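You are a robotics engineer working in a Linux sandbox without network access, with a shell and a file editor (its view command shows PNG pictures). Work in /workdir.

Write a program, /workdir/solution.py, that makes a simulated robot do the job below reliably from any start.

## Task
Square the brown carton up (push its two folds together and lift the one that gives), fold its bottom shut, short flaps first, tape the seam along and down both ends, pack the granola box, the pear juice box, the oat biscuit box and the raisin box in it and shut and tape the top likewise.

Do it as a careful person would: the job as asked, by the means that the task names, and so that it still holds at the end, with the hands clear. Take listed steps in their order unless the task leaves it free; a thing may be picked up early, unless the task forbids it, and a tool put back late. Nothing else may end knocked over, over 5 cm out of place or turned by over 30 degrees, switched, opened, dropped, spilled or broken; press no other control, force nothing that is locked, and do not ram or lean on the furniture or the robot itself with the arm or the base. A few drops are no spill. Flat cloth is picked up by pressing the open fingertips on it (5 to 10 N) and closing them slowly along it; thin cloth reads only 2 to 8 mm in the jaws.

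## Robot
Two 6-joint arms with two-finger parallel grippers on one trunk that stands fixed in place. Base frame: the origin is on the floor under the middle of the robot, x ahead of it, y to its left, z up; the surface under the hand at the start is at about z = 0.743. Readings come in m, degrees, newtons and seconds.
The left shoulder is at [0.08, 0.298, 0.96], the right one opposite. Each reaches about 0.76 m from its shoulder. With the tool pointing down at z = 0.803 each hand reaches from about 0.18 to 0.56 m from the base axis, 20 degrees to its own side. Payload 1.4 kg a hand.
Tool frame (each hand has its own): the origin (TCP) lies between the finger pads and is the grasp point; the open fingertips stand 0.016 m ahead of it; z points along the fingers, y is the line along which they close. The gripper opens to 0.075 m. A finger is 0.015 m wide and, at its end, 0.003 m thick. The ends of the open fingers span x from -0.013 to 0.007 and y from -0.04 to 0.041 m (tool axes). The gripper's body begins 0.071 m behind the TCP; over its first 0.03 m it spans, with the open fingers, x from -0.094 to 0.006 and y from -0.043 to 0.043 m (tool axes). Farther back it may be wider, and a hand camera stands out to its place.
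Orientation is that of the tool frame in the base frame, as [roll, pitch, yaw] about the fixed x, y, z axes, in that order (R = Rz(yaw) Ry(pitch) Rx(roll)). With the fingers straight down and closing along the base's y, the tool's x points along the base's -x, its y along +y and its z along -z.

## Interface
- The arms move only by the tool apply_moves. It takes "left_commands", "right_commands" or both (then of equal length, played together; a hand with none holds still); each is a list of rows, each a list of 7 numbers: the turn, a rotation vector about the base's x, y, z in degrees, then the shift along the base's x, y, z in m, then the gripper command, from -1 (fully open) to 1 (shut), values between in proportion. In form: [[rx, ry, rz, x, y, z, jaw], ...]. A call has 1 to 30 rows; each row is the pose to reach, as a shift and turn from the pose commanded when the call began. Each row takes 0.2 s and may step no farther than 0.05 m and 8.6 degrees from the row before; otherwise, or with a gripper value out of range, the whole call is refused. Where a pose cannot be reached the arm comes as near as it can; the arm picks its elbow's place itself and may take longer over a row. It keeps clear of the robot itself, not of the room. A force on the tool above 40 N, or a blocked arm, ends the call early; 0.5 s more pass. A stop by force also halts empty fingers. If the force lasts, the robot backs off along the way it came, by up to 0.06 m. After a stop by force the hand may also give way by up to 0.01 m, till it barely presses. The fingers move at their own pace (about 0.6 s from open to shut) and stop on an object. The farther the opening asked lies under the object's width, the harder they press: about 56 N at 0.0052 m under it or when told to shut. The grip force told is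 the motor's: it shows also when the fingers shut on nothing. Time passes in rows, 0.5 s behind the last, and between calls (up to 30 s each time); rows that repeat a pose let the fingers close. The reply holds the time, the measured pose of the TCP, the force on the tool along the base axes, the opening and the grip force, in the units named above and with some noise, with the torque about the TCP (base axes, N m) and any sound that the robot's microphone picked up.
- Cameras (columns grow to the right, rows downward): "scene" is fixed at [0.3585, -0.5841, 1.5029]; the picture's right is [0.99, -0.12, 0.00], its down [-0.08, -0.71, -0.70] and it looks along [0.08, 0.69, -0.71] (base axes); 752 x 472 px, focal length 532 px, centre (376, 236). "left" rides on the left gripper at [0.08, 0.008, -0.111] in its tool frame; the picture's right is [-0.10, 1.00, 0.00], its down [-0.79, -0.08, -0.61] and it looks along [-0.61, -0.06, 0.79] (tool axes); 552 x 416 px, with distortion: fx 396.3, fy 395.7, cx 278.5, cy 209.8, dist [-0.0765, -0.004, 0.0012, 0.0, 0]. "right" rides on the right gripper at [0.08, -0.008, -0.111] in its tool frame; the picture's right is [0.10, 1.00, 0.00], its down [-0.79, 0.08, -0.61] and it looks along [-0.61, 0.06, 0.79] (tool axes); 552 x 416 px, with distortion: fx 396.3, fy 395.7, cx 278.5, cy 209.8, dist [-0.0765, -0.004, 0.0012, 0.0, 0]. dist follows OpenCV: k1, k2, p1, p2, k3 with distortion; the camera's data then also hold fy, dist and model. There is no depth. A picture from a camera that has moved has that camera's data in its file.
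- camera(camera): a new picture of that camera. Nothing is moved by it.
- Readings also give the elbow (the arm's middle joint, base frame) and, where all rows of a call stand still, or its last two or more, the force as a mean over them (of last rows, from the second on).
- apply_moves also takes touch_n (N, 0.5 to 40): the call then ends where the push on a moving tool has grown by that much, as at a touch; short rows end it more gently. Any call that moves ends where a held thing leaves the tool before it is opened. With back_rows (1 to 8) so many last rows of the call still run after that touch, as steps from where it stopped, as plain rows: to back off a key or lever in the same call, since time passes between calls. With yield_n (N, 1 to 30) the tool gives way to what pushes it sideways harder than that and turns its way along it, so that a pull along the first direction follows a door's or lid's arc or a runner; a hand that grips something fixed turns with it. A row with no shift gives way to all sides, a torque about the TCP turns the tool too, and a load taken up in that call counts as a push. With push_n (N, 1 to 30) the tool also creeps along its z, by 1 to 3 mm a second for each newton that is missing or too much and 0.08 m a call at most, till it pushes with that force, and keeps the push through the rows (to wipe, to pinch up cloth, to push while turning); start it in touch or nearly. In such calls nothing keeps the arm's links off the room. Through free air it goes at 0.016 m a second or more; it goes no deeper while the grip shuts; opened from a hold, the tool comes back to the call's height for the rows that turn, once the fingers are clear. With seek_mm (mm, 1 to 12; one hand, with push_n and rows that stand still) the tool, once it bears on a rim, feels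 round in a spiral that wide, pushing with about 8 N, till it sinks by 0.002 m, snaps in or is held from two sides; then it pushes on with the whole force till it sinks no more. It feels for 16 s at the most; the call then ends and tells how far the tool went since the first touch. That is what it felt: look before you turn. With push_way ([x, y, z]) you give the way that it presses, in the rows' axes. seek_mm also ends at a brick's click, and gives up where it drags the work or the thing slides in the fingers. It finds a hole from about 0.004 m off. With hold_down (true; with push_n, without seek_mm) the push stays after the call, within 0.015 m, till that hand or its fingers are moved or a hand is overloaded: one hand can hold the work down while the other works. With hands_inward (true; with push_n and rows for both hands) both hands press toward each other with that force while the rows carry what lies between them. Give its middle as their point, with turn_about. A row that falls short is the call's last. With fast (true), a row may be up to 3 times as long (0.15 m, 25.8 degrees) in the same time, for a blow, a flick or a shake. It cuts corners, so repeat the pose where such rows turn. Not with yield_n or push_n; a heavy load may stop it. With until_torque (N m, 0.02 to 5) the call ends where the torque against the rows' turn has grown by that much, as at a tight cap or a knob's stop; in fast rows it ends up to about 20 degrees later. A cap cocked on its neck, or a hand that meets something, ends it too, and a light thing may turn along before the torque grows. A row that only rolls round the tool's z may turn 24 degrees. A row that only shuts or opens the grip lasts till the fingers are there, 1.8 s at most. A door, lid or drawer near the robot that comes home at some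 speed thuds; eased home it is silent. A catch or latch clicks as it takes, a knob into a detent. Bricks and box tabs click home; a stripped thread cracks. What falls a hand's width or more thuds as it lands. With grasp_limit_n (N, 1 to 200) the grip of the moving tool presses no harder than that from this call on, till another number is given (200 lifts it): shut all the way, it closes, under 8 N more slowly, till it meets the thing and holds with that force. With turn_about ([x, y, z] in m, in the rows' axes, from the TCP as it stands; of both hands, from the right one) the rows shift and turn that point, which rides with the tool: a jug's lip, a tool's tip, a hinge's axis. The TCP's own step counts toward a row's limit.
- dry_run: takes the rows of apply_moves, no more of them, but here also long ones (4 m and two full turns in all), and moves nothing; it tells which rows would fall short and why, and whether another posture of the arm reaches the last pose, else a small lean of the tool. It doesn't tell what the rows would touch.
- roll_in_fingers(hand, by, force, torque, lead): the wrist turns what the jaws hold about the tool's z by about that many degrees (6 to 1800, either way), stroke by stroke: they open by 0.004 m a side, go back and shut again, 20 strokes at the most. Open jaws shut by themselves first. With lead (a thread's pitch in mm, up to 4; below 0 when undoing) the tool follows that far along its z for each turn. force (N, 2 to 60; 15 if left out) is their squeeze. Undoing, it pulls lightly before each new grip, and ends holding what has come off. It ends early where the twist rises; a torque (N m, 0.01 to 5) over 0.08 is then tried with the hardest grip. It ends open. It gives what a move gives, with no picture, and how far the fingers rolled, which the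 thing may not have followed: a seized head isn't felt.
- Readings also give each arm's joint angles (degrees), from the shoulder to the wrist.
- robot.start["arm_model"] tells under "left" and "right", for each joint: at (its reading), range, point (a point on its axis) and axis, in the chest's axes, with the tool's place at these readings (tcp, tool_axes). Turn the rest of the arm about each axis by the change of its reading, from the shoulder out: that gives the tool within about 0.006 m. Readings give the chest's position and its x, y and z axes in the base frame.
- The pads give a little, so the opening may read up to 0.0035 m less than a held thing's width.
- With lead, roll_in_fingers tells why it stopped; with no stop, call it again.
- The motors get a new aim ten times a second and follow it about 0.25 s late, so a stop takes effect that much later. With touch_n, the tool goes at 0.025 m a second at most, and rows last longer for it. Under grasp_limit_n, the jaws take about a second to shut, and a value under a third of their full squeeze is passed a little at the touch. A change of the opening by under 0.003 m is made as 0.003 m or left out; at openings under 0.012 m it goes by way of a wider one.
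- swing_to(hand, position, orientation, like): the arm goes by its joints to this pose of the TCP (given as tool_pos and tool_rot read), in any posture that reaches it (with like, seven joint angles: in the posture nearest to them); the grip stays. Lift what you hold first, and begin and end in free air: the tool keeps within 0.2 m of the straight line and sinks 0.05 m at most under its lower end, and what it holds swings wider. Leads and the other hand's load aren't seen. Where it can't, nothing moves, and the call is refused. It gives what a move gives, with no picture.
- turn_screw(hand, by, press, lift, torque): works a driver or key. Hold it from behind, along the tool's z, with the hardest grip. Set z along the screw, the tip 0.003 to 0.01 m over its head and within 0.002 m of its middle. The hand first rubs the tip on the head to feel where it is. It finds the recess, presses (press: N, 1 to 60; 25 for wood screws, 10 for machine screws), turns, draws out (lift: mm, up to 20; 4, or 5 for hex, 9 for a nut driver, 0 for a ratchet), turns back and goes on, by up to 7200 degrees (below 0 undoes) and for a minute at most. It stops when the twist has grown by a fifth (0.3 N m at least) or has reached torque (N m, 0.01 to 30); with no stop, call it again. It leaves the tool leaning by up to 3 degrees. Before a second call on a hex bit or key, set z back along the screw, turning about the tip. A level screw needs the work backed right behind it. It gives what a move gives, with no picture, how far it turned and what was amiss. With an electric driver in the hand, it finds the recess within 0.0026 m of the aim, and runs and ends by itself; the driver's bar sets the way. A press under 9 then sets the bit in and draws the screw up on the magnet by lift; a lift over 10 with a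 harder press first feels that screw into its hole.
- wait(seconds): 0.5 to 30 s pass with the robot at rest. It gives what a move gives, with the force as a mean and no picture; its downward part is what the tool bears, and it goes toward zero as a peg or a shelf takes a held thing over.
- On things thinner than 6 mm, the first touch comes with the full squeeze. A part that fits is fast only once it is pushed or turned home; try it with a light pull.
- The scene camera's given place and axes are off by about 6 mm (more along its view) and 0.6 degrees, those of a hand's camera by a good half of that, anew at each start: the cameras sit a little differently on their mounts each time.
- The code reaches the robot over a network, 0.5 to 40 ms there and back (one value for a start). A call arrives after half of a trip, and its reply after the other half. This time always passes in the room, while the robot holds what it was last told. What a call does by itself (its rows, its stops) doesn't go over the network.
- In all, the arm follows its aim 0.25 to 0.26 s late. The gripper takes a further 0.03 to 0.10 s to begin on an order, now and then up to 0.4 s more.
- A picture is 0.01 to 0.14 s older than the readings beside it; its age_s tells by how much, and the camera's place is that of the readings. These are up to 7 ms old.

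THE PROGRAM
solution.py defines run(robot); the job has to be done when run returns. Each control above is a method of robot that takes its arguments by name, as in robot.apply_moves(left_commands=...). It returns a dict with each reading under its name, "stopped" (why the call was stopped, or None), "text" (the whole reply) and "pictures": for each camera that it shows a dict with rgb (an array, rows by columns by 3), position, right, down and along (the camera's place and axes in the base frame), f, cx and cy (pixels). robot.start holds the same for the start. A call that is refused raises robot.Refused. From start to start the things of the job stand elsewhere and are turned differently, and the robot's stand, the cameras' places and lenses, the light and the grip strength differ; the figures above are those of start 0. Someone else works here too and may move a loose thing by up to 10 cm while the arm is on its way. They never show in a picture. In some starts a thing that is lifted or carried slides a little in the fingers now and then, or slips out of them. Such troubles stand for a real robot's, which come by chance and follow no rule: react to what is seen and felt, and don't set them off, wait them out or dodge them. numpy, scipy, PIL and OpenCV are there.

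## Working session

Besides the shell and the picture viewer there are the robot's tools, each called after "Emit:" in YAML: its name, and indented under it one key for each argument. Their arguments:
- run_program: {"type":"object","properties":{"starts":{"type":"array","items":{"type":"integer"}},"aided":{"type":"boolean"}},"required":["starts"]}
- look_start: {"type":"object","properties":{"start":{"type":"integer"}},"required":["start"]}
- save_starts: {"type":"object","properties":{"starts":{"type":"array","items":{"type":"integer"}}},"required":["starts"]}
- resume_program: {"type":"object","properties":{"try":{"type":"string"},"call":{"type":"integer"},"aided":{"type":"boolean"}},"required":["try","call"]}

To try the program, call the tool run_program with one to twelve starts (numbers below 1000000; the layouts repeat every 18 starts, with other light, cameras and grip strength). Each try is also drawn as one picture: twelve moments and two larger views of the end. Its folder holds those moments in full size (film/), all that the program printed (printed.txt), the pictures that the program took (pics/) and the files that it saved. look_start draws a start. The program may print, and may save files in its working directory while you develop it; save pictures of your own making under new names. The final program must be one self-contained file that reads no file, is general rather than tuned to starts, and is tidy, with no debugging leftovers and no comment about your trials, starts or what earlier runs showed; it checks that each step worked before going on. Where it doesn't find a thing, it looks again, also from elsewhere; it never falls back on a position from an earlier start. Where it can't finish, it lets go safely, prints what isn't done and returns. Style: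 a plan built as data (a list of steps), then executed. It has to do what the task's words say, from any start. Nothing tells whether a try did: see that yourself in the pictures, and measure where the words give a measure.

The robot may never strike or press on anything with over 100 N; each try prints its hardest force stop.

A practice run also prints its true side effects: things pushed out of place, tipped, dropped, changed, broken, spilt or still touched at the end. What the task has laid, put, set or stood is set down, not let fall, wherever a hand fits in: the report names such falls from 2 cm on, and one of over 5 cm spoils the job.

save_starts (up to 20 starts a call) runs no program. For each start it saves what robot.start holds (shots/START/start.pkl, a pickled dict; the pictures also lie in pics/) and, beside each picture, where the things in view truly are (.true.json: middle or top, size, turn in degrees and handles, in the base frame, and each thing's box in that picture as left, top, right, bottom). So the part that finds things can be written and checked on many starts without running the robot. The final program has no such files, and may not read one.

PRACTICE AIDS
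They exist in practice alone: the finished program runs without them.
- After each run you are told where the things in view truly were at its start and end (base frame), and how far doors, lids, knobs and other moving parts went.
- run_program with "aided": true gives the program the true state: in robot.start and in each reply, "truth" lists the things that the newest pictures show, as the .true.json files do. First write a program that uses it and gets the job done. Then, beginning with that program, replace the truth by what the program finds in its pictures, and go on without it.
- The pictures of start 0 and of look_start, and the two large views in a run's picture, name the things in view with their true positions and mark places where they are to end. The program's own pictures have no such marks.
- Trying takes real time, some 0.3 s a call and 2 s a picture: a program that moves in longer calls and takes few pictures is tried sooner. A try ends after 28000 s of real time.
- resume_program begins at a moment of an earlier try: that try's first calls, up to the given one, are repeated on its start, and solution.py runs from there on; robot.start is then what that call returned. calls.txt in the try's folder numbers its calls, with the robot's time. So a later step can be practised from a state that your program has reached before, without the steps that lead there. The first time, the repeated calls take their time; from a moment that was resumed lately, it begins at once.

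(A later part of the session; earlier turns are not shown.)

Emit:
run_program:
  starts: [239,240,241,242,243,244,245,246,247,248,249,250]

```text
start 239: the program ran to its end; ended at 1414 s after 773 calls; force stops 0; side effects: none; picture: runs/142_start239/film.png
truly, at the start (base frame, m): brown carton middle [0.464, -0.256, 0.745], turned -101.0 degrees; granola box middle [0.457, -0.068, 0.761], turned -99.0 degrees; brown carton inside top [0.42, -0.248, 0.832], turned -101.0 degrees; pear juice box middle [0.517, 0.076, 0.761], turned 100.0 degrees; oat biscuit box middle [0.692, -0.052, 0.758], turned -109.0 degrees; raisin box middle [0.614, 0.085, 0.755], turned 103.0 degrees; brown carton front bottom flap middle [0.372, -0.239, 0.745], turned to 0.0 degrees (shut 90.0, open 0.0); brown carton left bottom flap middle [0.382, -0.205, 0.752], turned to 0.0 degrees (shut 90.0, open 0.0); brown carton left wall middle [0.47, -0.222, 0.752], turned to 2.0 degrees (shut 90.0, open 0.0); brown carton back bottom flap middle [0.34, -0.406, 0.755], turned to 0.0 degrees (shut 90.0, open 0.0); brown carton back wall middle [0.433, -0.423, 0.755], turned to 178.0 degrees (shut 90.0, open 0.0); brown carton left top flap middle [0.559, -0.238, 0.752], turned to 0.0 degrees (shut 90.0, open 0.0); brown carton front top flap middle [0.556, -0.274, 0.745], turned to 0.0 degrees (shut 90.0, open 0.0); brown carton back top flap middle [0.525, -0.44, 0.755], turned to 0.0 degrees (shut 90.0, open 0.0)
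truly, at the end (base frame, m): red tape gun middle [0.39, -0.521, 0.772], turned 21.0 degrees
truly, parts that move: brown carton front bottom flap turns from 90 (shut) to 0 (open) degrees: 0 at the start, -3.1 to 90.3 on the way, 90 at the end; brown carton left bottom flap turns from 90 (shut) to 0 (open) degrees: 0 at the start, -1.4 to 107 on the way, 89.7 at the end; brown carton left wall turns from 90 (shut) to 0 (open) degrees: 2 at the start, 2 to 135 on the way, 89.6 at the end; brown carton back bottom flap turns from 90 (shut) to 0 (open) degrees: 0 at the start, -7.6 to 90.3 on the way, 90 at the end; brown carton back wall turns from 90 (shut) to 0 (open) degrees: 178 at the start, 45 to 178 on the way, 90.4 at the end; brown carton left top flap turns from 90 (shut) to 0 (open) degrees: 0 at the start, 0 to 106.4 on the way, 89.9 at the end; brown carton front top flap turns from 90 (shut) to 0 (open) degrees: 0 at the start, -7.9 to 90.3 on the way, 90 at the end; brown carton back top flap turns from 90 (shut) to 0 (open) degrees: 0 at the start, -0.7 to 90.3 on the way, 90.2 at the end
tape the top: the carton does not look as expected
recover: the carton does not look as expected
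recover: the carton does not look as expected
recover: the carton does not look as expected
Not done: tape the top; put the tape gun back

start 240: the program ran to its end; ended at 521 s after 141 calls; force stops 0; side effects: none; picture: runs/142_start240/film.png
truly, at the start (base frame, m): brown carton middle [0.645, -0.032, 0.752], turned 7.0 degrees; granola box middle [0.425, 0.04, 0.768], turned -101.0 degrees; brown carton inside top [0.65, -0.076, 0.838], turned 7.0 degrees; pear juice box middle [0.454, -0.084, 0.768], turned -104.0 degrees; oat biscuit box middle [0.237, 0.053, 0.765], turned 67.0 degrees; raisin box middle [0.362, -0.103, 0.762], turned 103.0 degrees; brown carton left top flap middle [0.599, 0.053, 0.759], turned to 0.0 degrees (shut 90.0, open 0.0); brown carton left bottom flap middle [0.621, -0.125, 0.759], turned to 0.0 degrees (shut 90.0, open 0.0); brown carton left wall middle [0.61, -0.036, 0.759], turned to 2.0 degrees (shut 90.0, open 0.0); brown carton front top flap middle [0.633, 0.061, 0.752], turned to 0.0 degrees (shut 90.0, open 0.0); brown carton front bottom flap middle [0.656, -0.125, 0.752], turned to 0.0 degrees (shut 90.0, open 0.0)
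truly, at the end (base frame, m): brown carton middle [0.645, -0.032, 0.752], turned 7.0 degrees; granola box middle [0.272, 0.328, 0.768], turned -171.0 degrees; brown carton inside top [0.65, -0.076, 0.838], turned 7.0 degrees; pear juice box middle [0.454, -0.084, 0.768], turned -104.0 degrees; oat biscuit box middle [0.401, 0.35, 0.765], turned -170.0 degrees; raisin box middle [0.622, 0.176, 0.762], turned 168.0 degrees; leaflet middle [0.401, 0.584, 0.883], turned -173.0 degrees; water glass middle [0.258, 0.801, 0.792], turned -173.0 degrees
truly, parts that move: brown carton left top flap turns from 90 (shut) to 0 (open) degrees: 0 at the start, 0 to 0 on the way, 0 at the end; brown carton left bottom flap turns from 90 (shut) to 0 (open) degrees: 0 at the start, 0 to 0 on the way, 0 at the end; brown carton left wall turns from 90 (shut) to 0 (open) degrees: 2 at the start, 2 to 2 on the way, 2 at the end; brown carton front top flap turns from 90 (shut) to 0 (open) degrees: 0 at the start, 0 to 0 on the way, 0 at the end; brown carton front bottom flap turns from 90 (shut) to 0 (open) degrees: 0 at the start, 0 to 0 on the way, 0 at the end; brown carton back top flap turns from 90 (shut) to 0 (open) degrees: 0 at the start, 0 to 0 on the way, 0 at the end; brown carton back wall turns from 90 (shut) to 0 (open) degrees: 178 at the start, 178 to 178 on the way, 178 at the end; brown carton right wall turns from 90 (shut) to 0 (open) degrees: 2 at the start, 2 to 2 on the way, 2 at the end
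square the carton up: there is no place on the table for this work
square the carton up: there is no place on the table for this work
square the carton up: there is no place on the table for this work
square the carton up: there is no place on the table for this work
square the carton up: there is no place on the table for this work
square the carton up: there is no place on the table for this work
square the carton up: there is no place on the table for this work
square the carton up: there is no place on the table for this work
square the carton up: there is no place on the table for this work
square the carton up: there is no place on the table for this work
Not done: square the carton up; draw the tape gun within reach; stand the carton up, bottom uppermost; fold the short bottom flaps; fold the long bottom flaps; tape the bottom; turn the carton over; pack a box; pack a box; pack a box; pack a box; fold the short top flaps; fold the long top flaps; tape the top; put the tape gun back

start 241: the program ran to its end; ended at 1670 s after 844 calls; force stops 1, the hardest at 40 N; side effects: none; picture: runs/142_start241/film.png
truly, at the start (base frame, m): brown carton middle [0.422, 0.107, 0.734], turned -27.0 degrees; granola box middle [0.271, 0.372, 0.75], turned -155.0 degrees; brown carton inside top [0.402, 0.067, 0.821], turned -27.0 degrees; pear juice box middle [0.173, 0.437, 0.75], turned 97.0 degrees; oat biscuit box middle [0.397, 0.466, 0.747], turned 75.0 degrees; raisin box middle [0.477, 0.576, 0.744], turned -147.0 degrees; brown carton left bottom flap middle [0.35, 0.043, 0.741], turned to 0.0 degrees (shut 90.0, open 0.0); brown carton front bottom flap middle [0.38, 0.023, 0.734], turned to 0.0 degrees (shut 90.0, open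 0.0); brown carton left wall middle [0.391, 0.123, 0.741], turned to 2.0 degrees (shut 90.0, open 0.0); brown carton left top flap middle [0.431, 0.203, 0.741], turned to 0.0 degrees (shut 90.0, open 0.0); brown carton front top flap middle [0.464, 0.191, 0.734], turned to 0.0 degrees (shut 90.0, open 0.0); brown carton back bottom flap middle [0.532, -0.053, 0.744], turned to 0.0 degrees (shut 90.0, open 0.0); brown carton back wall middle [0.574, 0.031, 0.744], turned to 178.0 degrees (shut 90.0, open 0.0); brown carton back top flap middle [0.616, 0.115, 0.744], turned to 0.0 degrees (shut 90.0, open 0.0)
truly, at the end (base frame, m): brown carton middle [0.45, 0.088, 0.785], turned -27.0 degrees
truly, parts that move: brown carton left bottom flap turns from 90 (shut) to 0 (open) degrees: 0 at the start, 0 to 112.8 on the way, 89.7 at the end; brown carton front bottom flap turns from 90 (shut) to 0 (open) degrees: 0 at the start, -0.4 to 90.3 on the way, 90 at the end; brown carton left wall turns from 90 (shut) to 0 (open) degrees: 2 at the start, 2 to 135 on the way, 88.9 at the end; brown carton left top flap turns from 90 (shut) to 0 (open) degrees: 0 at the start, 0 to 106.3 on the way, 89.9 at the end; brown carton front top flap turns from 90 (shut) to 0 (open) degrees: 0 at the start, -8.7 to 90.3 on the way, 90.2 at the end; brown carton back bottom flap turns from 90 (shut) to 0 (open) degrees: 0 at the start, -9.2 to 90.3 on the way, 90 at the end; brown carton back wall turns from 90 (shut) to 0 (open) degrees: 178 at the start, 45 to 178 on the way, 91.1 at the end; brown carton back top flap turns from 90 (shut) to 0 (open) degrees: 0 at the start, -0.2 to 90.3 on the way, 90.2 at the end
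square the carton up: the arms have stopped: stopped in row 12 (left hand): the force on the tool passed its limit at 40 N (the readings are from after the stop); the commanded pose is now the measured one
square the carton up: the right hand cannot reach [ 0.693 -0.153  0.735]
fold the short bottom flaps: the short flaps do not stay down
fold the short bottom flaps: the flap is not between the fingers
fold the short bottom flaps: the flap is not between the fingers
fold the short bottom flaps: the flap is not between the fingers
fold the short bottom flaps: the flap is not between the fingers

start 242: the program ran to its end; ended at 1263 s after 646 calls; force stops 0; side effects: none; picture: runs/142_start242/film.png
truly, at the start (base frame, m): brown carton middle [0.52, -0.119, 0.735], turned -95.0 degrees; granola box middle [0.469, 0.092, 0.751], turned -4.0 degrees; brown carton inside top [0.475, -0.114, 0.821], turned -95.0 degrees; pear juice box middle [0.456, 0.198, 0.751], turned 29.0 degrees; oat biscuit box middle [0.599, 0.143, 0.748], turned -136.0 degrees; raisin box middle [0.708, 0.174, 0.745], turned 159.0 degrees; brown carton left bottom flap middle [0.433, -0.075, 0.741], turned to 0.0 degrees (shut 90.0, open 0.0); brown carton front bottom flap middle [0.426, -0.11, 0.735], turned to 0.0 degrees (shut 90.0, open 0.0); brown carton back bottom flap middle [0.41, -0.279, 0.744], turned to 0.0 degrees (shut 90.0, open 0.0); brown carton left wall middle [0.523, -0.084, 0.741], turned to 2.0 degrees (shut 90.0, open 0.0); brown carton right bottom flap middle [0.411, -0.314, 0.738], turned to -0.0 degrees (shut 90.0, open 0.0); brown carton back wall middle [0.504, -0.288, 0.744], turned to 178.0 degrees (shut 90.0, open 0.0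); brown carton left top flap middle [0.613, -0.092, 0.741], turned to 0.0 degrees (shut 90.0, open 0.0); brown carton front top flap middle [0.613, -0.127, 0.735], turned to 0.0 degrees (shut 90.0, open 0.0)
truly, at the end (base frame, m): brown carton middle [0.478, -0.094, 0.785], turned -41.0 degrees; brown carton back wall middle [0.364, -0.225, 0.785], turned to 90.1 degrees (shut 90.0, open 0.0); brown carton back top flap middle [0.392, -0.192, 0.836], turned to 90.2 degrees (shut 90.0, open 0.0)
truly, parts that move: brown carton left bottom flap turns from 90 (shut) to 0 (open) degrees: 0 at the start, -1.2 to 106.7 on the way, 89.7 at the end; brown carton front bottom flap turns from 90 (shut) to 0 (open) degrees: 0 at the start, -1.5 to 90.3 on the way, 90 at the end; brown carton back bottom flap turns from 90 (shut) to 0 (open) degrees: 0 at the start, -8.3 to 90.3 on the way, 90 at the end; brown carton left wall turns from 90 (shut) to 0 (open) degrees: 2 at the start, 2 to 135 on the way, 89.9 at the end; brown carton right bottom flap turns from 90 (shut) to 0 (open) degrees: -0 at the start, -0 to 106.7 on the way, 89.7 at the end; brown carton back wall turns from 90 (shut) to 0 (open) degrees: 178 at the start, 45 to 178 on the way, 90.1 at the end; brown carton left top flap turns from 90 (shut) to 0 (open) degrees: 0 at the start, 0 to 107 on the way, 89.9 at the end; brown carton front top flap turns from 90 (shut) to 0 (open) degrees: 0 at the start, -7 to 90.3 on the way, 90 at the end

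start 243: the program ran to its end; ended at 1361 s after 701 calls; force stops 0; side effects: none; picture: runs/142_start243/film.png
truly, at the start (base frame, m): brown carton middle [0.365, -0.075, 0.742], turned 9.0 degrees; granola box middle [0.4, 0.212, 0.759], turned 151.0 degrees; brown carton inside top [0.371, -0.119, 0.829], turned 9.0 degrees; pear juice box middle [0.235, 0.341, 0.759], turned -132.0 degrees; oat biscuit box middle [0.328, 0.377, 0.756], turned 97.0 degrees; raisin box middle [0.472, 0.366, 0.753], turned -48.0 degrees; brown carton left top flap middle [0.316, 0.009, 0.749], turned to 0.0 degrees (shut 90.0, open 0.0); brown carton left wall middle [0.33, -0.08, 0.749], turned to 2.0 degrees (shut 90.0, open 0.0); brown carton front top flap middle [0.351, 0.018, 0.742], turned to 0.0 degrees (shut 90.0, open 0.0); brown carton left bottom flap middle [0.343, -0.169, 0.749], turned to 0.0 degrees (shut 90.0, open 0.0); brown carton front bottom flap middle [0.379, -0.167, 0.742], turned to 0.0 degrees (shut 90.0, open 0.0); brown carton back top flap middle [0.519, 0.044, 0.752], turned to 0.0 degrees (shut 90.0, open 0.0); brown carton back wall middle [0.533, -0.049, 0.752], turned to 178.0 degrees (shut 90.0, open 0.0); brown carton back bottom flap middle [0.547, -0.142, 0.752], turned to 0.0 degrees (shut 90.0, open 0.0)
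truly, at the end (base frame, m): brown carton middle [0.491, -0.094, 0.793], turned -47.0 degrees; brown carton back wall middle [0.365, -0.213, 0.793], turned to 90.1 degrees (shut 90.0, open 0.0); brown carton back top flap middle [0.396, -0.183, 0.843], turned to 90.2 degrees (shut 90.0, open 0.0)
truly, parts that move: brown carton left top flap turns from 90 (shut) to 0 (open) degrees: 0 at the start, 0 to 107.5 on the way, 90 at the end; brown carton left wall turns from 90 (shut) to 0 (open) degrees: 2 at the start, 2 to 135 on the way, 89.9 at the end; brown carton front top flap turns from 90 (shut) to 0 (open) degrees: 0 at the start, -6 to 90.3 on the way, 90.2 at the end; brown carton left bottom flap turns from 90 (shut) to 0 (open) degrees: 0 at the start, -0.7 to 107.3 on the way, 89.7 at the end; brown carton front bottom flap turns from 90 (shut) to 0 (open) degrees: 0 at the start, -1.8 to 90.3 on the way, 90 at the end; brown carton back top flap turns from 90 (shut) to 0 (open) degrees: 0 at the start, -0.3 to 90.3 on the way, 90.2 at the end; brown carton back wall turns from 90 (shut) to 0 (open) degrees: 178 at the start, 45 to 178 on the way, 90.1 at the end; brown carton back bottom flap turns from 90 (shut) to 0 (open) degrees: 0 at the start, -9.1 to 90.3 on the way, 90 at the end

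start 244: the program ran to its end; ended at 1172 s after 585 calls; force stops 0; side effects: none; picture: runs/142_start244/film.png
truly, at the start (base frame, m): brown carton middle [0.364, -0.276, 0.74], turned -94.0 degrees; granola box middle [0.351, -0.088, 0.757], turned 98.0 degrees; brown carton inside top [0.32, -0.273, 0.827], turned -94.0 degrees; pear juice box middle [0.283, 0.075, 0.757], turned -99.0 degrees; oat biscuit box middle [0.392, 0.126, 0.754], turned 177.0 degrees; raisin box middle [0.532, 0.096, 0.751], turned -110.0 degrees; brown carton left wall middle [0.367, -0.241, 0.747], turned to 2.0 degrees (shut 90.0, open 0.0); brown carton left bottom flap middle [0.277, -0.235, 0.747], turned to 0.0 degrees (shut 90.0, open 0.0); brown carton front bottom flap middle [0.271, -0.27, 0.74], turned to 0.0 degrees (shut 90.0, open 0.0); brown carton left top flap middle [0.456, -0.246, 0.747], turned to 0.0 degrees (shut 90.0, open 0.0); brown carton front top flap middle [0.458, -0.282, 0.74], turned to 0.0 degrees (shut 90.0, open 0.0); brown carton back wall middle [0.354, -0.445, 0.75], turned to 178.0 degrees (shut 90.0, open 0.0); brown carton back bottom flap middle [0.26, -0.439, 0.75], turned to 0.0 degrees (shut 90.0, open 0.0); brown carton right wall middle [0.352, -0.481, 0.743], turned to 2.0 degrees (shut 90.0, open 0.0); brown carton back top flap middle [0.447, -0.451, 0.75], turned to 0.0 degrees (shut 90.0, open 0.0); brown carton right bottom flap middle [0.262, -0.475, 0.743], turned to -0.0 degrees (shut 90.0, open 0.0)
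truly, at the end (base frame, m): brown carton middle [0.498, -0.09, 0.791], turned -47.0 degrees; brown carton back wall middle [0.372, -0.21, 0.791], turned to 90.4 degrees (shut 90.0, open 0.0); brown carton back top flap middle [0.404, -0.18, 0.842], turned to 90.2 degrees (shut 90.0, open 0.0); red tape gun middle [0.36, -0.71, 0.768], turned 7.0 degrees
truly, parts that move: brown carton left wall turns from 90 (shut) to 0 (open) degrees: 2 at the start, 2 to 135 on the way, 89.6 at the end; brown carton left bottom flap turns from 90 (shut) to 0 (open) degrees: 0 at the start, -0.3 to 106.7 on the way, 89.7 at the end; brown carton front bottom flap turns from 90 (shut) to 0 (open) degrees: 0 at the start, 0 to 90.3 on the way, 90 at the end; brown carton left top flap turns from 90 (shut) to 0 (open) degrees: 0 at the start, -3.1 to 107.1 on the way, 90 at the end; brown carton front top flap turns from 90 (shut) to 0 (open) degrees: 0 at the start, -6.6 to 90.3 on the way, 90.2 at the end; brown carton back wall turns from 90 (shut) to 0 (open) degrees: 178 at the start, 45 to 178 on the way, 90.4 at the end; brown carton back bottom flap turns from 90 (shut) to 0 (open) degrees: 0 at the start, -8.7 to 90.3 on the way, 90 at the end; brown carton right wall turns from 90 (shut) to 0 (open) degrees: 2 at the start, 2 to 135 on the way, 89.6 at the end
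pack a box: the granola box has been moved

start 245: the program ran to its end; ended at 1926 s after 934 calls; force stops 0; side effects: none; picture: runs/142_start245/film.png
truly, at the start (base frame, m): brown carton middle [0.353, -0.126, 0.75], turned -149.0 degrees; granola box middle [0.69, 0.018, 0.766], turned 14.0 degrees; brown carton inside top [0.33, -0.088, 0.836], turned -149.0 degrees; pear juice box middle [0.363, 0.12, 0.766], turned -122.0 degrees; oat biscuit box middle [0.633, -0.071, 0.763], turned -38.0 degrees; raisin box middle [0.49, 0.172, 0.76], turned -73.0 degrees; brown carton back bottom flap middle [0.159, -0.135, 0.76], turned to 0.0 degrees (shut 90.0, open 0.0); brown carton front bottom flap middle [0.304, -0.046, 0.75], turned to 0.0 degrees (shut 90.0, open 0.0); brown carton back wall middle [0.208, -0.215, 0.76], turned to 178.0 degrees (shut 90.0, open 0.0); brown carton left bottom flap middle [0.336, -0.031, 0.757], turned to 0.0 degrees (shut 90.0, open 0.0); brown carton left wall middle [0.383, -0.108, 0.757], turned to 2.0 degrees (shut 90.0, open 0.0); brown carton back top flap middle [0.257, -0.295, 0.76], turned to 0.0 degrees (shut 90.0, open 0.0); brown carton front top flap middle [0.402, -0.206, 0.75], turned to 0.0 degrees (shut 90.0, open 0.0); brown carton left top flap middle [0.43, -0.185, 0.757], turned to 0.0 degrees (shut 90.0, open 0.0); leaflet middle [0.538, -0.353, 0.881], turned -135.0 degrees
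truly, at the end (base frame, m): brown carton middle [0.465, 0.106, 0.8], turned -28.0 degrees; red tape gun middle [0.18, -0.567, 0.777], turned -9.0 degrees; leaflet middle [0.542, -0.358, 0.881], turned -137.0 degrees
truly, parts that move: brown carton back bottom flap turns from 90 (shut) to 0 (open) degrees: 0 at the start, -9.1 to 90.3 on the way, 90 at the end; brown carton front bottom flap turns from 90 (shut) to 0 (open) degrees: 0 at the start, -3.1 to 90.3 on the way, 90 at the end; brown carton back wall turns from 90 (shut) to 0 (open) degrees: 178 at the start, 45 to 178 on the way, 90.1 at the end; brown carton left bottom flap turns from 90 (shut) to 0 (open) degrees: 0 at the start, 0 to 106.6 on the way, 89.7 at the end; brown carton left wall turns from 90 (shut) to 0 (open) degrees: 2 at the start, 2 to 135 on the way, 89.9 at the end; brown carton back top flap turns from 90 (shut) to 0 (open) degrees: 0 at the start, -0.5 to 90.3 on the way, 90.2 at the end; brown carton front top flap turns from 90 (shut) to 0 (open) degrees: 0 at the start, -7.6 to 90.3 on the way, 90.3 at the end; brown carton left top flap turns from 90 (shut) to 0 (open) degrees: 0 at the start, 0 to 106.8 on the way, 90 at the end
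square the carton up: there is no way to slide the carton
square the carton up: the carton does not get to where there is room

start 246: the program ran to its end; ended at 1217 s after 609 calls; force stops 0; side effects: none; picture: runs/142_start246/film.png
truly, at the start (base frame, m): brown carton middle [0.495, -0.036, 0.746], turned -62.0 degrees; granola box middle [0.344, 0.219, 0.762], turned -9.0 degrees; brown carton inside top [0.456, -0.057, 0.833], turned -62.0 degrees; pear juice box middle [0.446, 0.391, 0.762], turned 91.0 degrees; oat biscuit box middle [0.566, 0.263, 0.759], turned -65.0 degrees; raisin box middle [0.481, 0.158, 0.756], turned 22.0 degrees; brown carton left bottom flap middle [0.4, -0.048, 0.753], turned to 0.0 degrees (shut 90.0, open 0.0); brown carton front bottom flap middle [0.413, -0.081, 0.746], turned to 0.0 degrees (shut 90.0, open 0.0); brown carton left wall middle [0.479, -0.005, 0.753], turned to 2.0 degrees (shut 90.0, open 0.0); brown carton back bottom flap middle [0.494, -0.23, 0.756], turned to 0.0 degrees (shut 90.0, open 0.0); brown carton left top flap middle [0.558, 0.037, 0.753], turned to 0.0 degrees (shut 90.0, open 0.0); brown carton front top flap middle [0.578, 0.008, 0.746], turned to 0.0 degrees (shut 90.0, open 0.0); brown carton right bottom flap middle [0.514, -0.259, 0.749], turned to -0.0 degrees (shut 90.0, open 0.0); brown carton back wall middle [0.576, -0.186, 0.756], turned to 178.0 degrees (shut 90.0, open 0.0)
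truly, at the end (base frame, m): brown carton middle [0.487, -0.093, 0.797], turned -44.0 degrees; brown carton back wall middle [0.366, -0.218, 0.797], turned to 90.4 degrees (shut 90.0, open 0.0); brown carton back top flap middle [0.396, -0.187, 0.847], turned to 90.2 degrees (shut 90.0, open 0.0)
truly, parts that move: brown carton left bottom flap turns from 90 (shut) to 0 (open) degrees: 0 at the start, -0.4 to 106.5 on the way, 89.7 at the end; brown carton front bottom flap turns from 90 (shut) to 0 (open) degrees: 0 at the start, -1.3 to 90.3 on the way, 90 at the end; brown carton left wall turns from 90 (shut) to 0 (open) degrees: 2 at the start, 2 to 135 on the way, 89.6 at the end; brown carton back bottom flap turns from 90 (shut) to 0 (open) degrees: 0 at the start, -8.9 to 90.3 on the way, 90 at the end; brown carton left top flap turns from 90 (shut) to 0 (open) degrees: 0 at the start, 0 to 106.2 on the way, 89.9 at the end; brown carton front top flap turns from 90 (shut) to 0 (open) degrees: 0 at the start, -9.4 to 90.3 on the way, 90.2 at the end; brown carton right bottom flap turns from 90 (shut) to 0 (open) degrees: -0 at the start, -0 to 106.8 on the way, 89.7 at the end; brown carton back wall turns from 90 (shut) to 0 (open) degrees: 178 at the start, 45 to 178 on the way, 90.4 at the end

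start 247: the program ran to its end; ended at 1484 s after 781 calls; force stops 0; side effects: none; picture: runs/142_start247/film.png
truly, at the start (base frame, m): brown carton middle [0.363, -0.196, 0.751], turned -155.0 degrees; granola box middle [0.417, 0.102, 0.768], turned 85.0 degrees; brown carton inside top [0.344, -0.156, 0.838], turned -155.0 degrees; pear juice box middle [0.714, 0.055, 0.768], turned -143.0 degrees; oat biscuit box middle [0.482, -0.026, 0.765], turned 146.0 degrees; raisin box middle [0.536, 0.152, 0.762], turned 40.0 degrees; brown carton front bottom flap middle [0.323, -0.111, 0.751], turned to 0.0 degrees (shut 90.0, open 0.0); brown carton left bottom flap middle [0.356, -0.1, 0.758], turned to 0.0 degrees (shut 90.0, open 0.0); brown carton left wall middle [0.395, -0.181, 0.758], turned to 2.0 degrees (shut 90.0, open 0.0); brown carton back bottom flap middle [0.169, -0.184, 0.761], turned to 0.0 degrees (shut 90.0, open 0.0); brown carton back wall middle [0.21, -0.269, 0.761], turned to 178.0 degrees (shut 90.0, open 0.0); brown carton front top flap middle [0.403, -0.281, 0.751], turned to 0.0 degrees (shut 90.0, open 0.0); brown carton left top flap middle [0.433, -0.262, 0.758], turned to 0.0 degrees (shut 90.0, open 0.0); brown carton back top flap middle [0.25, -0.353, 0.761], turned to 0.0 degrees (shut 90.0, open 0.0); leaflet middle [0.526, -0.449, 0.882], turned -126.0 degrees; red tape gun middle [0.072, -0.516, 0.779], turned -23.0 degrees
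truly, at the end (base frame, m): brown carton middle [0.474, 0.035, 0.802], turned -34.0 degrees; red tape gun middle [0.075, -0.516, 0.779], turned -23.0 degrees; leaflet middle [0.533, -0.451, 0.882], turned -128.0 degrees
truly, parts that move: brown carton front bottom flap turns from 90 (shut) to 0 (open) degrees: 0 at the start, -4.8 to 90.3 on the way, 90 at the end; brown carton left bottom flap turns from 90 (shut) to 0 (open) degrees: 0 at the start, -1.1 to 106.6 on the way, 89.7 at the end; brown carton left wall turns from 90 (shut) to 0 (open) degrees: 2 at the start, 2 to 135 on the way, 89.9 at the end; brown carton back bottom flap turns from 90 (shut) to 0 (open) degrees: 0 at the start, -8.9 to 90.3 on the way, 90 at the end; brown carton back wall turns from 90 (shut) to 0 (open) degrees: 178 at the start, 45 to 178 on the way, 90.1 at the end; brown carton front top flap turns from 90 (shut) to 0 (open) degrees: 0 at the start, -6.9 to 90.3 on the way, 89.7 at the end; brown carton left top flap turns from 90 (shut) to 0 (open) degrees: 0 at the start, -1.1 to 106.7 on the way, 89.9 at the end; brown carton back top flap turns from 90 (shut) to 0 (open) degrees: 0 at the start, -0.3 to 90.3 on the way, 90.2 at the end
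square the carton up: the oat biscuit box has been moved

start 248: the program ran to its end; ended at 1935 s after 798 calls; force stops 0; side effects: none; picture: runs/142_start248/film.png
truly, at the start (base frame, m): brown carton middle [0.406, -0.132, 0.745], turned -104.0 degrees; granola box middle [0.365, 0.134, 0.761], turned 25.0 degrees; brown carton inside top [0.362, -0.121, 0.832], turned -104.0 degrees; pear juice box middle [0.308, 0.313, 0.761], turned 147.0 degrees; oat biscuit box middle [0.606, 0.206, 0.758], turned 83.0 degrees; raisin box middle [0.521, 0.278, 0.755], turned 93.0 degrees; brown carton left bottom flap middle [0.327, -0.076, 0.752], turned to 0.0 degrees (shut 90.0, open 0.0); brown carton front bottom flap middle [0.315, -0.109, 0.745], turned to 0.0 degrees (shut 90.0, open 0.0); brown carton left wall middle [0.414, -0.098, 0.752], turned to 2.0 degrees (shut 90.0, open 0.0); brown carton back bottom flap middle [0.272, -0.274, 0.755], turned to 0.0 degrees (shut 90.0, open 0.0); brown carton back wall middle [0.363, -0.297, 0.755], turned to 178.0 degrees (shut 90.0, open 0.0); brown carton left top flap middle [0.502, -0.121, 0.752], turned to 0.0 degrees (shut 90.0, open 0.0); brown carton front top flap middle [0.497, -0.156, 0.745], turned to 0.0 degrees (shut 90.0, open 0.0); brown carton back top flap middle [0.454, -0.32, 0.755], turned to 0.0 degrees (shut 90.0, open 0.0)
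truly, at the end (base frame, m): brown carton middle [0.466, -0.24, 0.795], turned -128.0 degrees; granola box middle [0.34, -0.211, 0.768], turned -128.0 degrees; brown carton inside top [0.398, -0.186, 0.751], turned -128.0 degrees; pear juice box middle [0.395, -0.254, 0.768], turned 52.0 degrees; oat biscuit box middle [0.543, 0.269, 0.758], turned -4.0 degrees; raisin box middle [0.446, -0.182, 0.762], turned 53.0 degrees; brown carton right top flap middle [0.323, -0.282, 0.886], turned to 0.7 degrees (shut 90.0, open 0.0); brown carton right wall middle [0.322, -0.282, 0.796], turned to 89.7 degrees (shut 90.0, open 0.0); red tape gun middle [0.392, -0.517, 0.772], turned 21.0 degrees; brown carton back top flap middle [0.33, -0.134, 0.89], turned to 0.8 degrees (shut 90.0, open 0.0); brown carton front top flap middle [0.466, -0.24, 0.889], turned to 0.8 degrees (shut 90.0, open 0.0); brown carton right bottom flap middle [0.349, -0.248, 0.749], turned to 89.7 degrees (shut 90.0, open 0.0); brown carton back wall middle [0.329, -0.133, 0.796], turned to 90.3 degrees (shut 90.0, open 0.0)
truly, parts that move: brown carton left bottom flap turns from 90 (shut) to 0 (open) degrees: 0 at the start, -0.6 to 106.2 on the way, 89.7 at the end; brown carton front bottom flap turns from 90 (shut) to 0 (open) degrees: 0 at the start, -0.2 to 90.3 on the way, 89.9 at the end; brown carton left wall turns from 90 (shut) to 0 (open) degrees: 2 at the start, 2 to 135 on the way, 89.7 at the end; brown carton back bottom flap turns from 90 (shut) to 0 (open) degrees: 0 at the start, -7.9 to 90.3 on the way, 89.9 at the end; brown carton back wall turns from 90 (shut) to 0 (open) degrees: 178 at the start, 45 to 178 on the way, 90.3 at the end; brown carton left top flap turns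 from 90 (shut) to 0 (open) degrees: 0 at the start, 0 to 0.9 on the way, 0.8 at the end; brown carton front top flap turns from 90 (shut) to 0 (open) degrees: 0 at the start, -7.2 to 9.4 on the way, 0.8 at the end; brown carton back top flap turns from 90 (shut) to 0 (open) degrees: 0 at the start, 0 to 6.6 on the way, 0.8 at the end
pack a box: the carton was in the way of a box
pack a box: the carton was in the way of a box
pack a box: the carton was in the way of a box
pack a box: the carton was in the way of a box
pack a box: the carton was in the way of a box
pack a box: the carton was in the way of a box
pack a box: the carton was in the way of a box
pack a box: the carton was in the way of a box
pack a box: the carton was in the way of a box
pack a box: the carton was in the way of a box
Not done: pack a box; fold the short top flaps; fold the long top flaps; tape the top; put the tape gun back

start 249: the program ran to its end; ended at 1291 s after 655 calls; force stops 0; side effects: none; picture: runs/142_start249/film.png
truly, at the start (base frame, m): brown carton middle [0.414, -0.29, 0.742], turned -107.0 degrees; granola box middle [0.372, 0.104, 0.758], turned -128.0 degrees; brown carton inside top [0.372, -0.277, 0.829], turned -107.0 degrees; pear juice box middle [0.508, 0.049, 0.758], turned -3.0 degrees; oat biscuit box middle [0.449, -0.043, 0.755], turned 84.0 degrees; raisin box middle [0.619, 0.014, 0.752], turned -147.0 degrees; brown carton left bottom flap middle [0.339, -0.23, 0.749], turned to 0.0 degrees (shut 90.0, open 0.0); brown carton front bottom flap middle [0.325, -0.262, 0.742], turned to 0.0 degrees (shut 90.0, open 0.0); brown carton left wall middle [0.425, -0.257, 0.749], turned to 2.0 degrees (shut 90.0, open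 0.0); brown carton back bottom flap middle [0.274, -0.425, 0.752], turned to 0.0 degrees (shut 90.0, open 0.0); brown carton back wall middle [0.364, -0.452, 0.752], turned to 178.0 degrees (shut 90.0, open 0.0); brown carton left top flap middle [0.511, -0.283, 0.749], turned to 0.0 degrees (shut 90.0, open 0.0); brown carton front top flap middle [0.504, -0.318, 0.742], turned to 0.0 degrees (shut 90.0, open 0.0); brown carton right wall middle [0.354, -0.486, 0.745], turned to 2.0 degrees (shut 90.0, open 0.0); brown carton back top flap middle [0.454, -0.48, 0.752], turned to 0.0 degrees (shut 90.0, open 0.0); red tape gun middle [0.321, -0.677, 0.769], turned -4.0 degrees
truly, at the end (base frame, m): brown carton middle [0.494, -0.096, 0.792], turned -48.0 degrees; red tape gun middle [0.333, -0.679, 0.769], turned -3.0 degrees; brown carton back wall middle [0.366, -0.214, 0.792], turned to 90.3 degrees (shut 90.0, open 0.0); brown carton back top flap middle [0.398, -0.185, 0.843], turned to 90.2 degrees (shut 90.0, open 0.0)
truly, parts that move: brown carton left bottom flap turns from 90 (shut) to 0 (open) degrees: 0 at the start, -1.2 to 107.8 on the way, 89.7 at the end; brown carton front bottom flap turns from 90 (shut) to 0 (open) degrees: 0 at the start, -1.5 to 90.3 on the way, 90 at the end; brown carton left wall turns from 90 (shut) to 0 (open) degrees: 2 at the start, 2 to 135 on the way, 89.7 at the end; brown carton back bottom flap turns from 90 (shut) to 0 (open) degrees: 0 at the start, -8.8 to 90.3 on the way, 90 at the end; brown carton back wall turns from 90 (shut) to 0 (open) degrees: 178 at the start, 45 to 178 on the way, 90.3 at the end; brown carton left top flap turns from 90 (shut) to 0 (open) degrees: 0 at the start, 0 to 107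 on the way, 90 at the end; brown carton front top flap turns from 90 (shut) to 0 (open) degrees: 0 at the start, -6.5 to 90.3 on the way, 90.2 at the end; brown carton right wall turns from 90 (shut) to 0 (open) degrees: 2 at the start, 2 to 91.8 on the way, 89.7 at the end

start 250: the program ran to its end; ended at 1321 s after 674 calls; force stops 0; side effects: none; picture: runs/142_start250/film.png
truly, at the start (base frame, m): brown carton middle [0.392, -0.254, 0.736], turned -106.0 degrees; granola box middle [0.434, -0.025, 0.752], turned -29.0 degrees; brown carton inside top [0.349, -0.242, 0.823], turned -106.0 degrees; pear juice box middle [0.485, 0.136, 0.752], turned 18.0 degrees; oat biscuit box middle [0.655, 0.053, 0.749], turned -11.0 degrees; raisin box middle [0.586, -0.114, 0.746], turned 112.0 degrees; brown carton left bottom flap middle [0.314, -0.196, 0.743], turned to 0.0 degrees (shut 90.0, open 0.0); brown carton front bottom flap middle [0.301, -0.228, 0.736], turned to 0.0 degrees (shut 90.0, open 0.0); brown carton left wall middle [0.401, -0.22, 0.743], turned to 2.0 degrees (shut 90.0, open 0.0); brown carton back bottom flap middle [0.255, -0.392, 0.746], turned to 0.0 degrees (shut 90.0, open 0.0); brown carton back wall middle [0.346, -0.417, 0.746], turned to 178.0 degrees (shut 90.0, open 0.0); brown carton left top flap middle [0.488, -0.244, 0.743], turned to 0.0 degrees (shut 90.0, open 0.0); brown carton front top flap middle [0.482, -0.279, 0.736], turned to 0.0 degrees (shut 90.0, open 0.0); brown carton back top flap middle [0.436, -0.443, 0.746], turned to 0.0 degrees (shut 90.0, open 0.0)
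truly, at the end (base frame, m): brown carton middle [0.496, -0.089, 0.787], turned -46.0 degrees; brown carton back wall middle [0.372, -0.211, 0.787], turned to 90.2 degrees (shut 90.0, open 0.0); brown carton back top flap middle [0.403, -0.18, 0.837], turned to 90.2 degrees (shut 90.0, open 0.0)
truly, parts that move: brown carton left bottom flap turns from 90 (shut) to 0 (open) degrees: 0 at the start, -0.8 to 107.2 on the way, 89.7 at the end; brown carton front bottom flap turns from 90 (shut) to 0 (open) degrees: 0 at the start, 0 to 90.3 on the way, 90 at the end; brown carton left wall turns from 90 (shut) to 0 (open) degrees: 2 at the start, 2 to 135 on the way, 89.8 at the end; brown carton back bottom flap turns from 90 (shut) to 0 (open) degrees: 0 at the start, -8.8 to 90.3 on the way, 90 at the end; brown carton back wall turns from 90 (shut) to 0 (open) degrees: 178 at the start, 45 to 178 on the way, 90.2 at the end; brown carton left top flap turns from 90 (shut) to 0 (open) degrees: 0 at the start, 0 to 107 on the way, 89.9 at the end; brown carton front top flap turns from 90 (shut) to 0 (open) degrees: 0 at the start, -7.9 to 90.3 on the way, 90.1 at the end; brown carton back top flap turns from 90 (shut) to 0 (open) degrees: 0 at the start, -2.3 to 90.3 on the way, 90.2 at the end
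```

```bash
cd /workdir; cat src/l_boxes.py; sed -n 1,75p src/j_handle.py
```

```text
# ---------------------------------------------------------------- moving the boxes on the table

BOX_LEAN, BOX_OFFSET = combinations((0, 10, 20, 25, 30, 35, 40, 45), (-0.015, 0, 0.015))


def box_grasps(box):
    """Grasps across a box's width, the fingers leaning toward its x."""
    return Grasp(vec(BOX_OFFSET, 0, max(box.size[2] - 0.008, 0.021)), Ry(180 - BOX_LEAN))


def both_ways(box):
    return [box, replace(box, yaw=box.yaw + 180)]


def ease_of_grasps(bench, box):
    return ease_of(bench, 'left', box, box_grasps(box))


def free_spots(bench, box, x, y, yaw):
    """How far a box would stay from all other things and from the table's edge at each of many poses."""
    along, across = combinations(np.linspace(-0.5, 0.5, 5), (-0.5, 0, 0.5))
    points = vec(x, y, bench.z + 0.01)[:, None] + turned(Rz(yaw)[..., None, :, :], vec(along, across, 0) * box.size)
    others = bench.surroundings(box.name)[1:] + [bench.carton.footprint()]
    return np.minimum(distance_to(others, points), 3 * bench.from_edge(points)).min(axis=-1)


def drag_aim(bench, hand, thing, shift):
    """The merit of the best way for shut fingertips to slide a thing by a shift, and their aim; 0 where there is none."""
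    dip, roll, swivel = combinations((30, 35, 40, 50, 60, 80, 100, 120), (-90, -70, 0, 70, 90), (-20, 0, 20))
    outward = unit((thing.place - ARM_BASE[hand]) * LEVEL)
    spots = thing.size * (UP + np.clip((dip[:, None] - 80) / 200, -0.1, 0.2) * outward @ Rz(thing.yaw))
    aims = Aim(thing.at(ROLL + 0.027 * UP) - 0.02 * outward if thing.name == GUN else thing.at(spots),
               slant(heading(outward) + swivel, dip, roll), -UP)
    obstacles = bench.obstacles(thing.name)
    stages = [(aims.shifted(by), obstacles) for by in (0.04 * UP, -0.012 * unit(shift), shift / 2, shift)]
    spare = bench.robot.comfort(hand, stages, 0.0) - slips(aims)
    merit = (spare > 0.004) * (1 + np.minimum(spare, ENOUGH) - (np.abs(dip - 80) + np.abs(swivel)) / 10000)
    return merit.max(), aims[merit.argmax()]


def drags_for(bench, box):
    """Ways to slide a box with fingertips on its top, as (goal, hand, aim); first those that leave it easiest to grasp."""
    options = []
    for length, azimuth in zip(*combinations((0.04, 0.08, 0.12, 0.16, 0.2, 0.25), range(0, 360, 20))):
        shift = length * direction(azimuth)
        x, y, _ = (box.place + np.linspace(0, 1, 8)[:, None] * shift).T
        gaps = free_spots(bench, box, x, y, box.yaw)
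        if gaps.min() < min(0.01, gaps[0] - 0.002) or gaps[-1] < 0.01:
            continue
        goal = replace(box, place=box.place + shift)
        ease = min(max(ease_of_grasps(bench, way).max() for way in both_ways(goal)), ENOUGH)
        for hand in SIDE:
            merit, aim = drag_aim(bench, hand, box, shift)
            if merit:
                options.append((merit + ease - length / 100, goal, hand, aim))
    return [option[1:] for option in sorted(options, key=lambda option: -option[0])]


def drag(bench, goal, hand, aim, press=5):
    """Slide a thing to a goal with shut fingertips that press on its top at an aim.

    The strokes are short and begin behind that place, so that fingertips which slip neither tip it over nor drop off it.
    Fingers that lean into the stroke wedge themselves down, so they are pressed less.
    """
    robot, name, origin = bench.robot, goal.name, bench.things[goal.name]
    look_at(bench, hand, name)
    thing = still_there(bench, origin)
    robot.travel(bench.obstacles(), 0.0, **{hand: aim.shifted(thing.place - origin.place + 0.04 * UP)})
    robot.settle(hand)
    for _ in range(2 + int(norm(goal.place - origin.place) / 0.02)):
        stroke = (goal.place - thing.place) * min(1, 0.03 / norm(goal.place - thing.place))
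        start = aim.shifted(thing.place - origin.place - 0.4 * stroke)
        robot.move(step=0.015, rest=0, **{hand: start.shifted(0.018 * UP)})
        force = press * np.interp(aim.R[:, 2] @ unit(stroke), (0, 0.5), (1, 0.4)) * (unit(stroke) / 3 - UP)
        robot.move(step=0.004, rest=0, **{hand: [start.shifted(ZERO, -share * UP) for share in (0, 0.7, 1.4)]})
        robot.move(step=0.006, **{hand: [start.shifted(share * stroke - 0.002 * UP, force) for share in (0.25, 1)]})
        robot.move(step=0.015, **{hand: start.shifted(stroke + 0.035 * UP)})
        bench.things[name] = replace(thing, place=thing.place + stroke)
        bench.spot(name, [bench.view(hand), bench.view('scene')])
        astray, thing = norm(bench.things[name].place - thing.place - stroke / 2) > 0.03, bench.things[name]
        if astray or norm(goal.place - thing.place) < 0.009:
            break
    look_at(bench, hand, name)


def carry_for(bench, box, suits):
    """How the left hand can carry a box to a place that suits, as (the box, grasp, goal); None where it cannot."""
    ease = [ease_of_grasps(bench, way) for way in both_ways(box)]
    x, y, aside = combinations(np.arange(0.2, 0.72, 0.025), np.arange(-0.15, 0.7, 0.02), range(-60, 91, 30))
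    reach = vec(x, y, 0) - ARM_BASE['left'] * LEVEL
    gaps = free_spots(bench, box, x, y, heading(reach) + aside)
    merit = (3 * np.minimum(gaps, 0.04) + np.minimum(y, 0.27) - np.maximum(np.abs(norm(reach) - 0.42), 0.08)
             - np.abs(aside) / 2000 - 0.1 * norm(vec(x, y, bench.z) - box.place))
    for i in [i for i in np.argsort(-merit) if gaps[i] > 0.02][:400 if np.max(ease) > 0.004 else 0]:
        goal = replace(box, place=vec(x[i], y[i], bench.z), yaw=heading(reach[i]) + aside[i])
        spare = np.minimum(ease, ease_of_grasps(bench, goal) - 0.005)
        if spare.max() > 0.004 and suits(goal):
            merit = np.minimum(spare, ENOUGH) - np.abs(BOX_OFFSET) / 5 - BOX_LEAN / 30000
            way, best = np.unravel_index(np.argmax(merit), merit.shape)
            return both_ways(box)[way], box_grasps(box)[best], goal
    return None


def move_box(bench, name, suits):
    """Bring a box to where suits(box) holds, if possible within easy reach of the left hand; tells whether it is there."""
    for _ in range(4):
        box = bench.things[name]
        if carry := carry_for(bench, box, suits):
            bench.things[name], grasp, goal = carry
            pick_up(bench, 'left', name, grasp)
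            put_down(bench, 'left', grasp, goal)
            return True
        drags = drags_for(bench, box)
        within_grasp = max(ease_of_grasps(bench, way).max() for way in both_ways(box)) > 0.004
        chosen = next(itertools.chain((way for way in drags[:6] if suits(way[0]) or carry_for(bench, way[0], suits)),
                                      (way for way in drags[6:] if suits(way[0])), () if within_grasp else drags), None)
        if chosen is None:
            return False
        drag(bench, *chosen)
        if suits(bench.things[name]):
            return True
    return False


# ---------------------------------------------------------------- picking things up and putting them down

@dataclass
class Grasp:
    """The tool's pose in the frame of the thing that it holds."""
    p: np.ndarray
    R: np.ndarray

    def __getitem__(self, index):
        return Grasp(self.p[index], self.R[index])

    def on(self, place, yaw):
        return Aim(place + turned(Rz(yaw), self.p), Rz(yaw) @ self.R, point=ZERO)

    def in_tool(self, point):
        return (point - self.p) @ self.R


def jaws_for(thing):
    """How wide the jaws read on a thing, how far they open for it and how hard they may press."""
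    if thing.name == GUN:
        return HANDLE_SIZE[1], 0.06, 200
    return thing.size[1] - 0.003, FULL_OPENING, 12


def load_of(thing, grasp):
    """A held thing's weight, its centre of mass and the balls that cover it, in the tool frame."""
    if thing.name == GUN:
        balls = [(ROLL, 0.06, 0.015), (ROLLER + vec(-0.016, 0.01, 0), 0.034, 0.04),
                 (HANDLE - 0.04 * EX, 0.025, 0.02), (HANDLE + 0.01 * EX, 0.025, 0.02)]
        weight, middle = 3.5, vec(0.02, 0, ROLL[2])
    else:
        weight, middle, radius = 0.8, thing.size / 2 * UP, thing.size.min() / 2
        corners = vec(*combinations((-1, 0, 1), (-1, 1), (-1, 1))) * (thing.size / 2 - radius)
        balls = [(middle + corner, radius + 0.002, 0.025) for corner in np.unique(corners, axis=0)]
    return weight, grasp.in_tool(middle), [(*grasp.in_tool(centre), radius, leeway) for centre, radius, leeway in balls]


def lifted(aim):
    return aim.shifted(0.055 * UP - 0.01 * aim.R[..., 2])


def ease_of(bench, hand, thing, grasp):
    """The room to spare for taking a thing with a grasp, or for putting it down."""
    aim, obstacles = grasp.on(thing.place, thing.yaw), bench.obstacles(thing.name)
    return bench.robot.comfort(hand, [(aim, obstacles), (lifted(aim), obstacles)], jaws_for(thing)[1])


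def hover_over(bench, hand, aim):
    """A pose near a grasp from which the hand's camera looks down on what is to be grasped."""
    rise, back, lean = combinations((0.07, 0.1, 0.13, 0.17, 0.21), np.arange(12) * 0.03, range(-30, 51, 10))
    aims = Aim(aim.p + rise[:, None] * UP + back[:, None] * unit(aim.R[:, 0] * LEVEL), aim.R @ Ry(lean), point=ZERO)
    sight = unit(aim.p - aims.p - aims.R @ CAMERA)
    poor = norm(sight - aims.R @ vec(-0.5, 0, 0.866)) + np.maximum(sight[:, 2] + 0.75, 0)
    spare = bench.robot.comfort(hand, [(aims, bench.obstacles())], FULL_OPENING)
    merit = np.minimum(spare, ENOUGH) + 10 * np.minimum(spare, 0.008)
    return aims[np.argmax(merit - 0.03 * poor - 0.05 * np.abs(rise - 0.1) - 0.02 * back)]


def look_at(bench, hand, name, aim=None):
    """Find a thing from close by; where it is not in sight, search for it."""
    place, opening = bench.things[name].place, jaws_for(bench.things[name])[1]
    aim = aim or Aim(place + 0.03 * UP, slant(heading(place - ARM_BASE[hand]), 60))
    poses = {OTHER[hand]: bench.resting(OTHER[hand]), hand: hover_over(bench, hand, aim)}
    bench.robot.travel(bench.obstacles(), opening, **poses)
    if not bench.spot(name, [bench.view(hand), bench.view('scene')]):
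        if not bench.search(name):
            raise Failed(f'the {name} is not found')
        bench.robot.travel(bench.obstacles(), opening, **poses)


def still_there(bench, thing):
    """Make sure that a thing which a hand is about to touch was last seen where the plan has it."""
```

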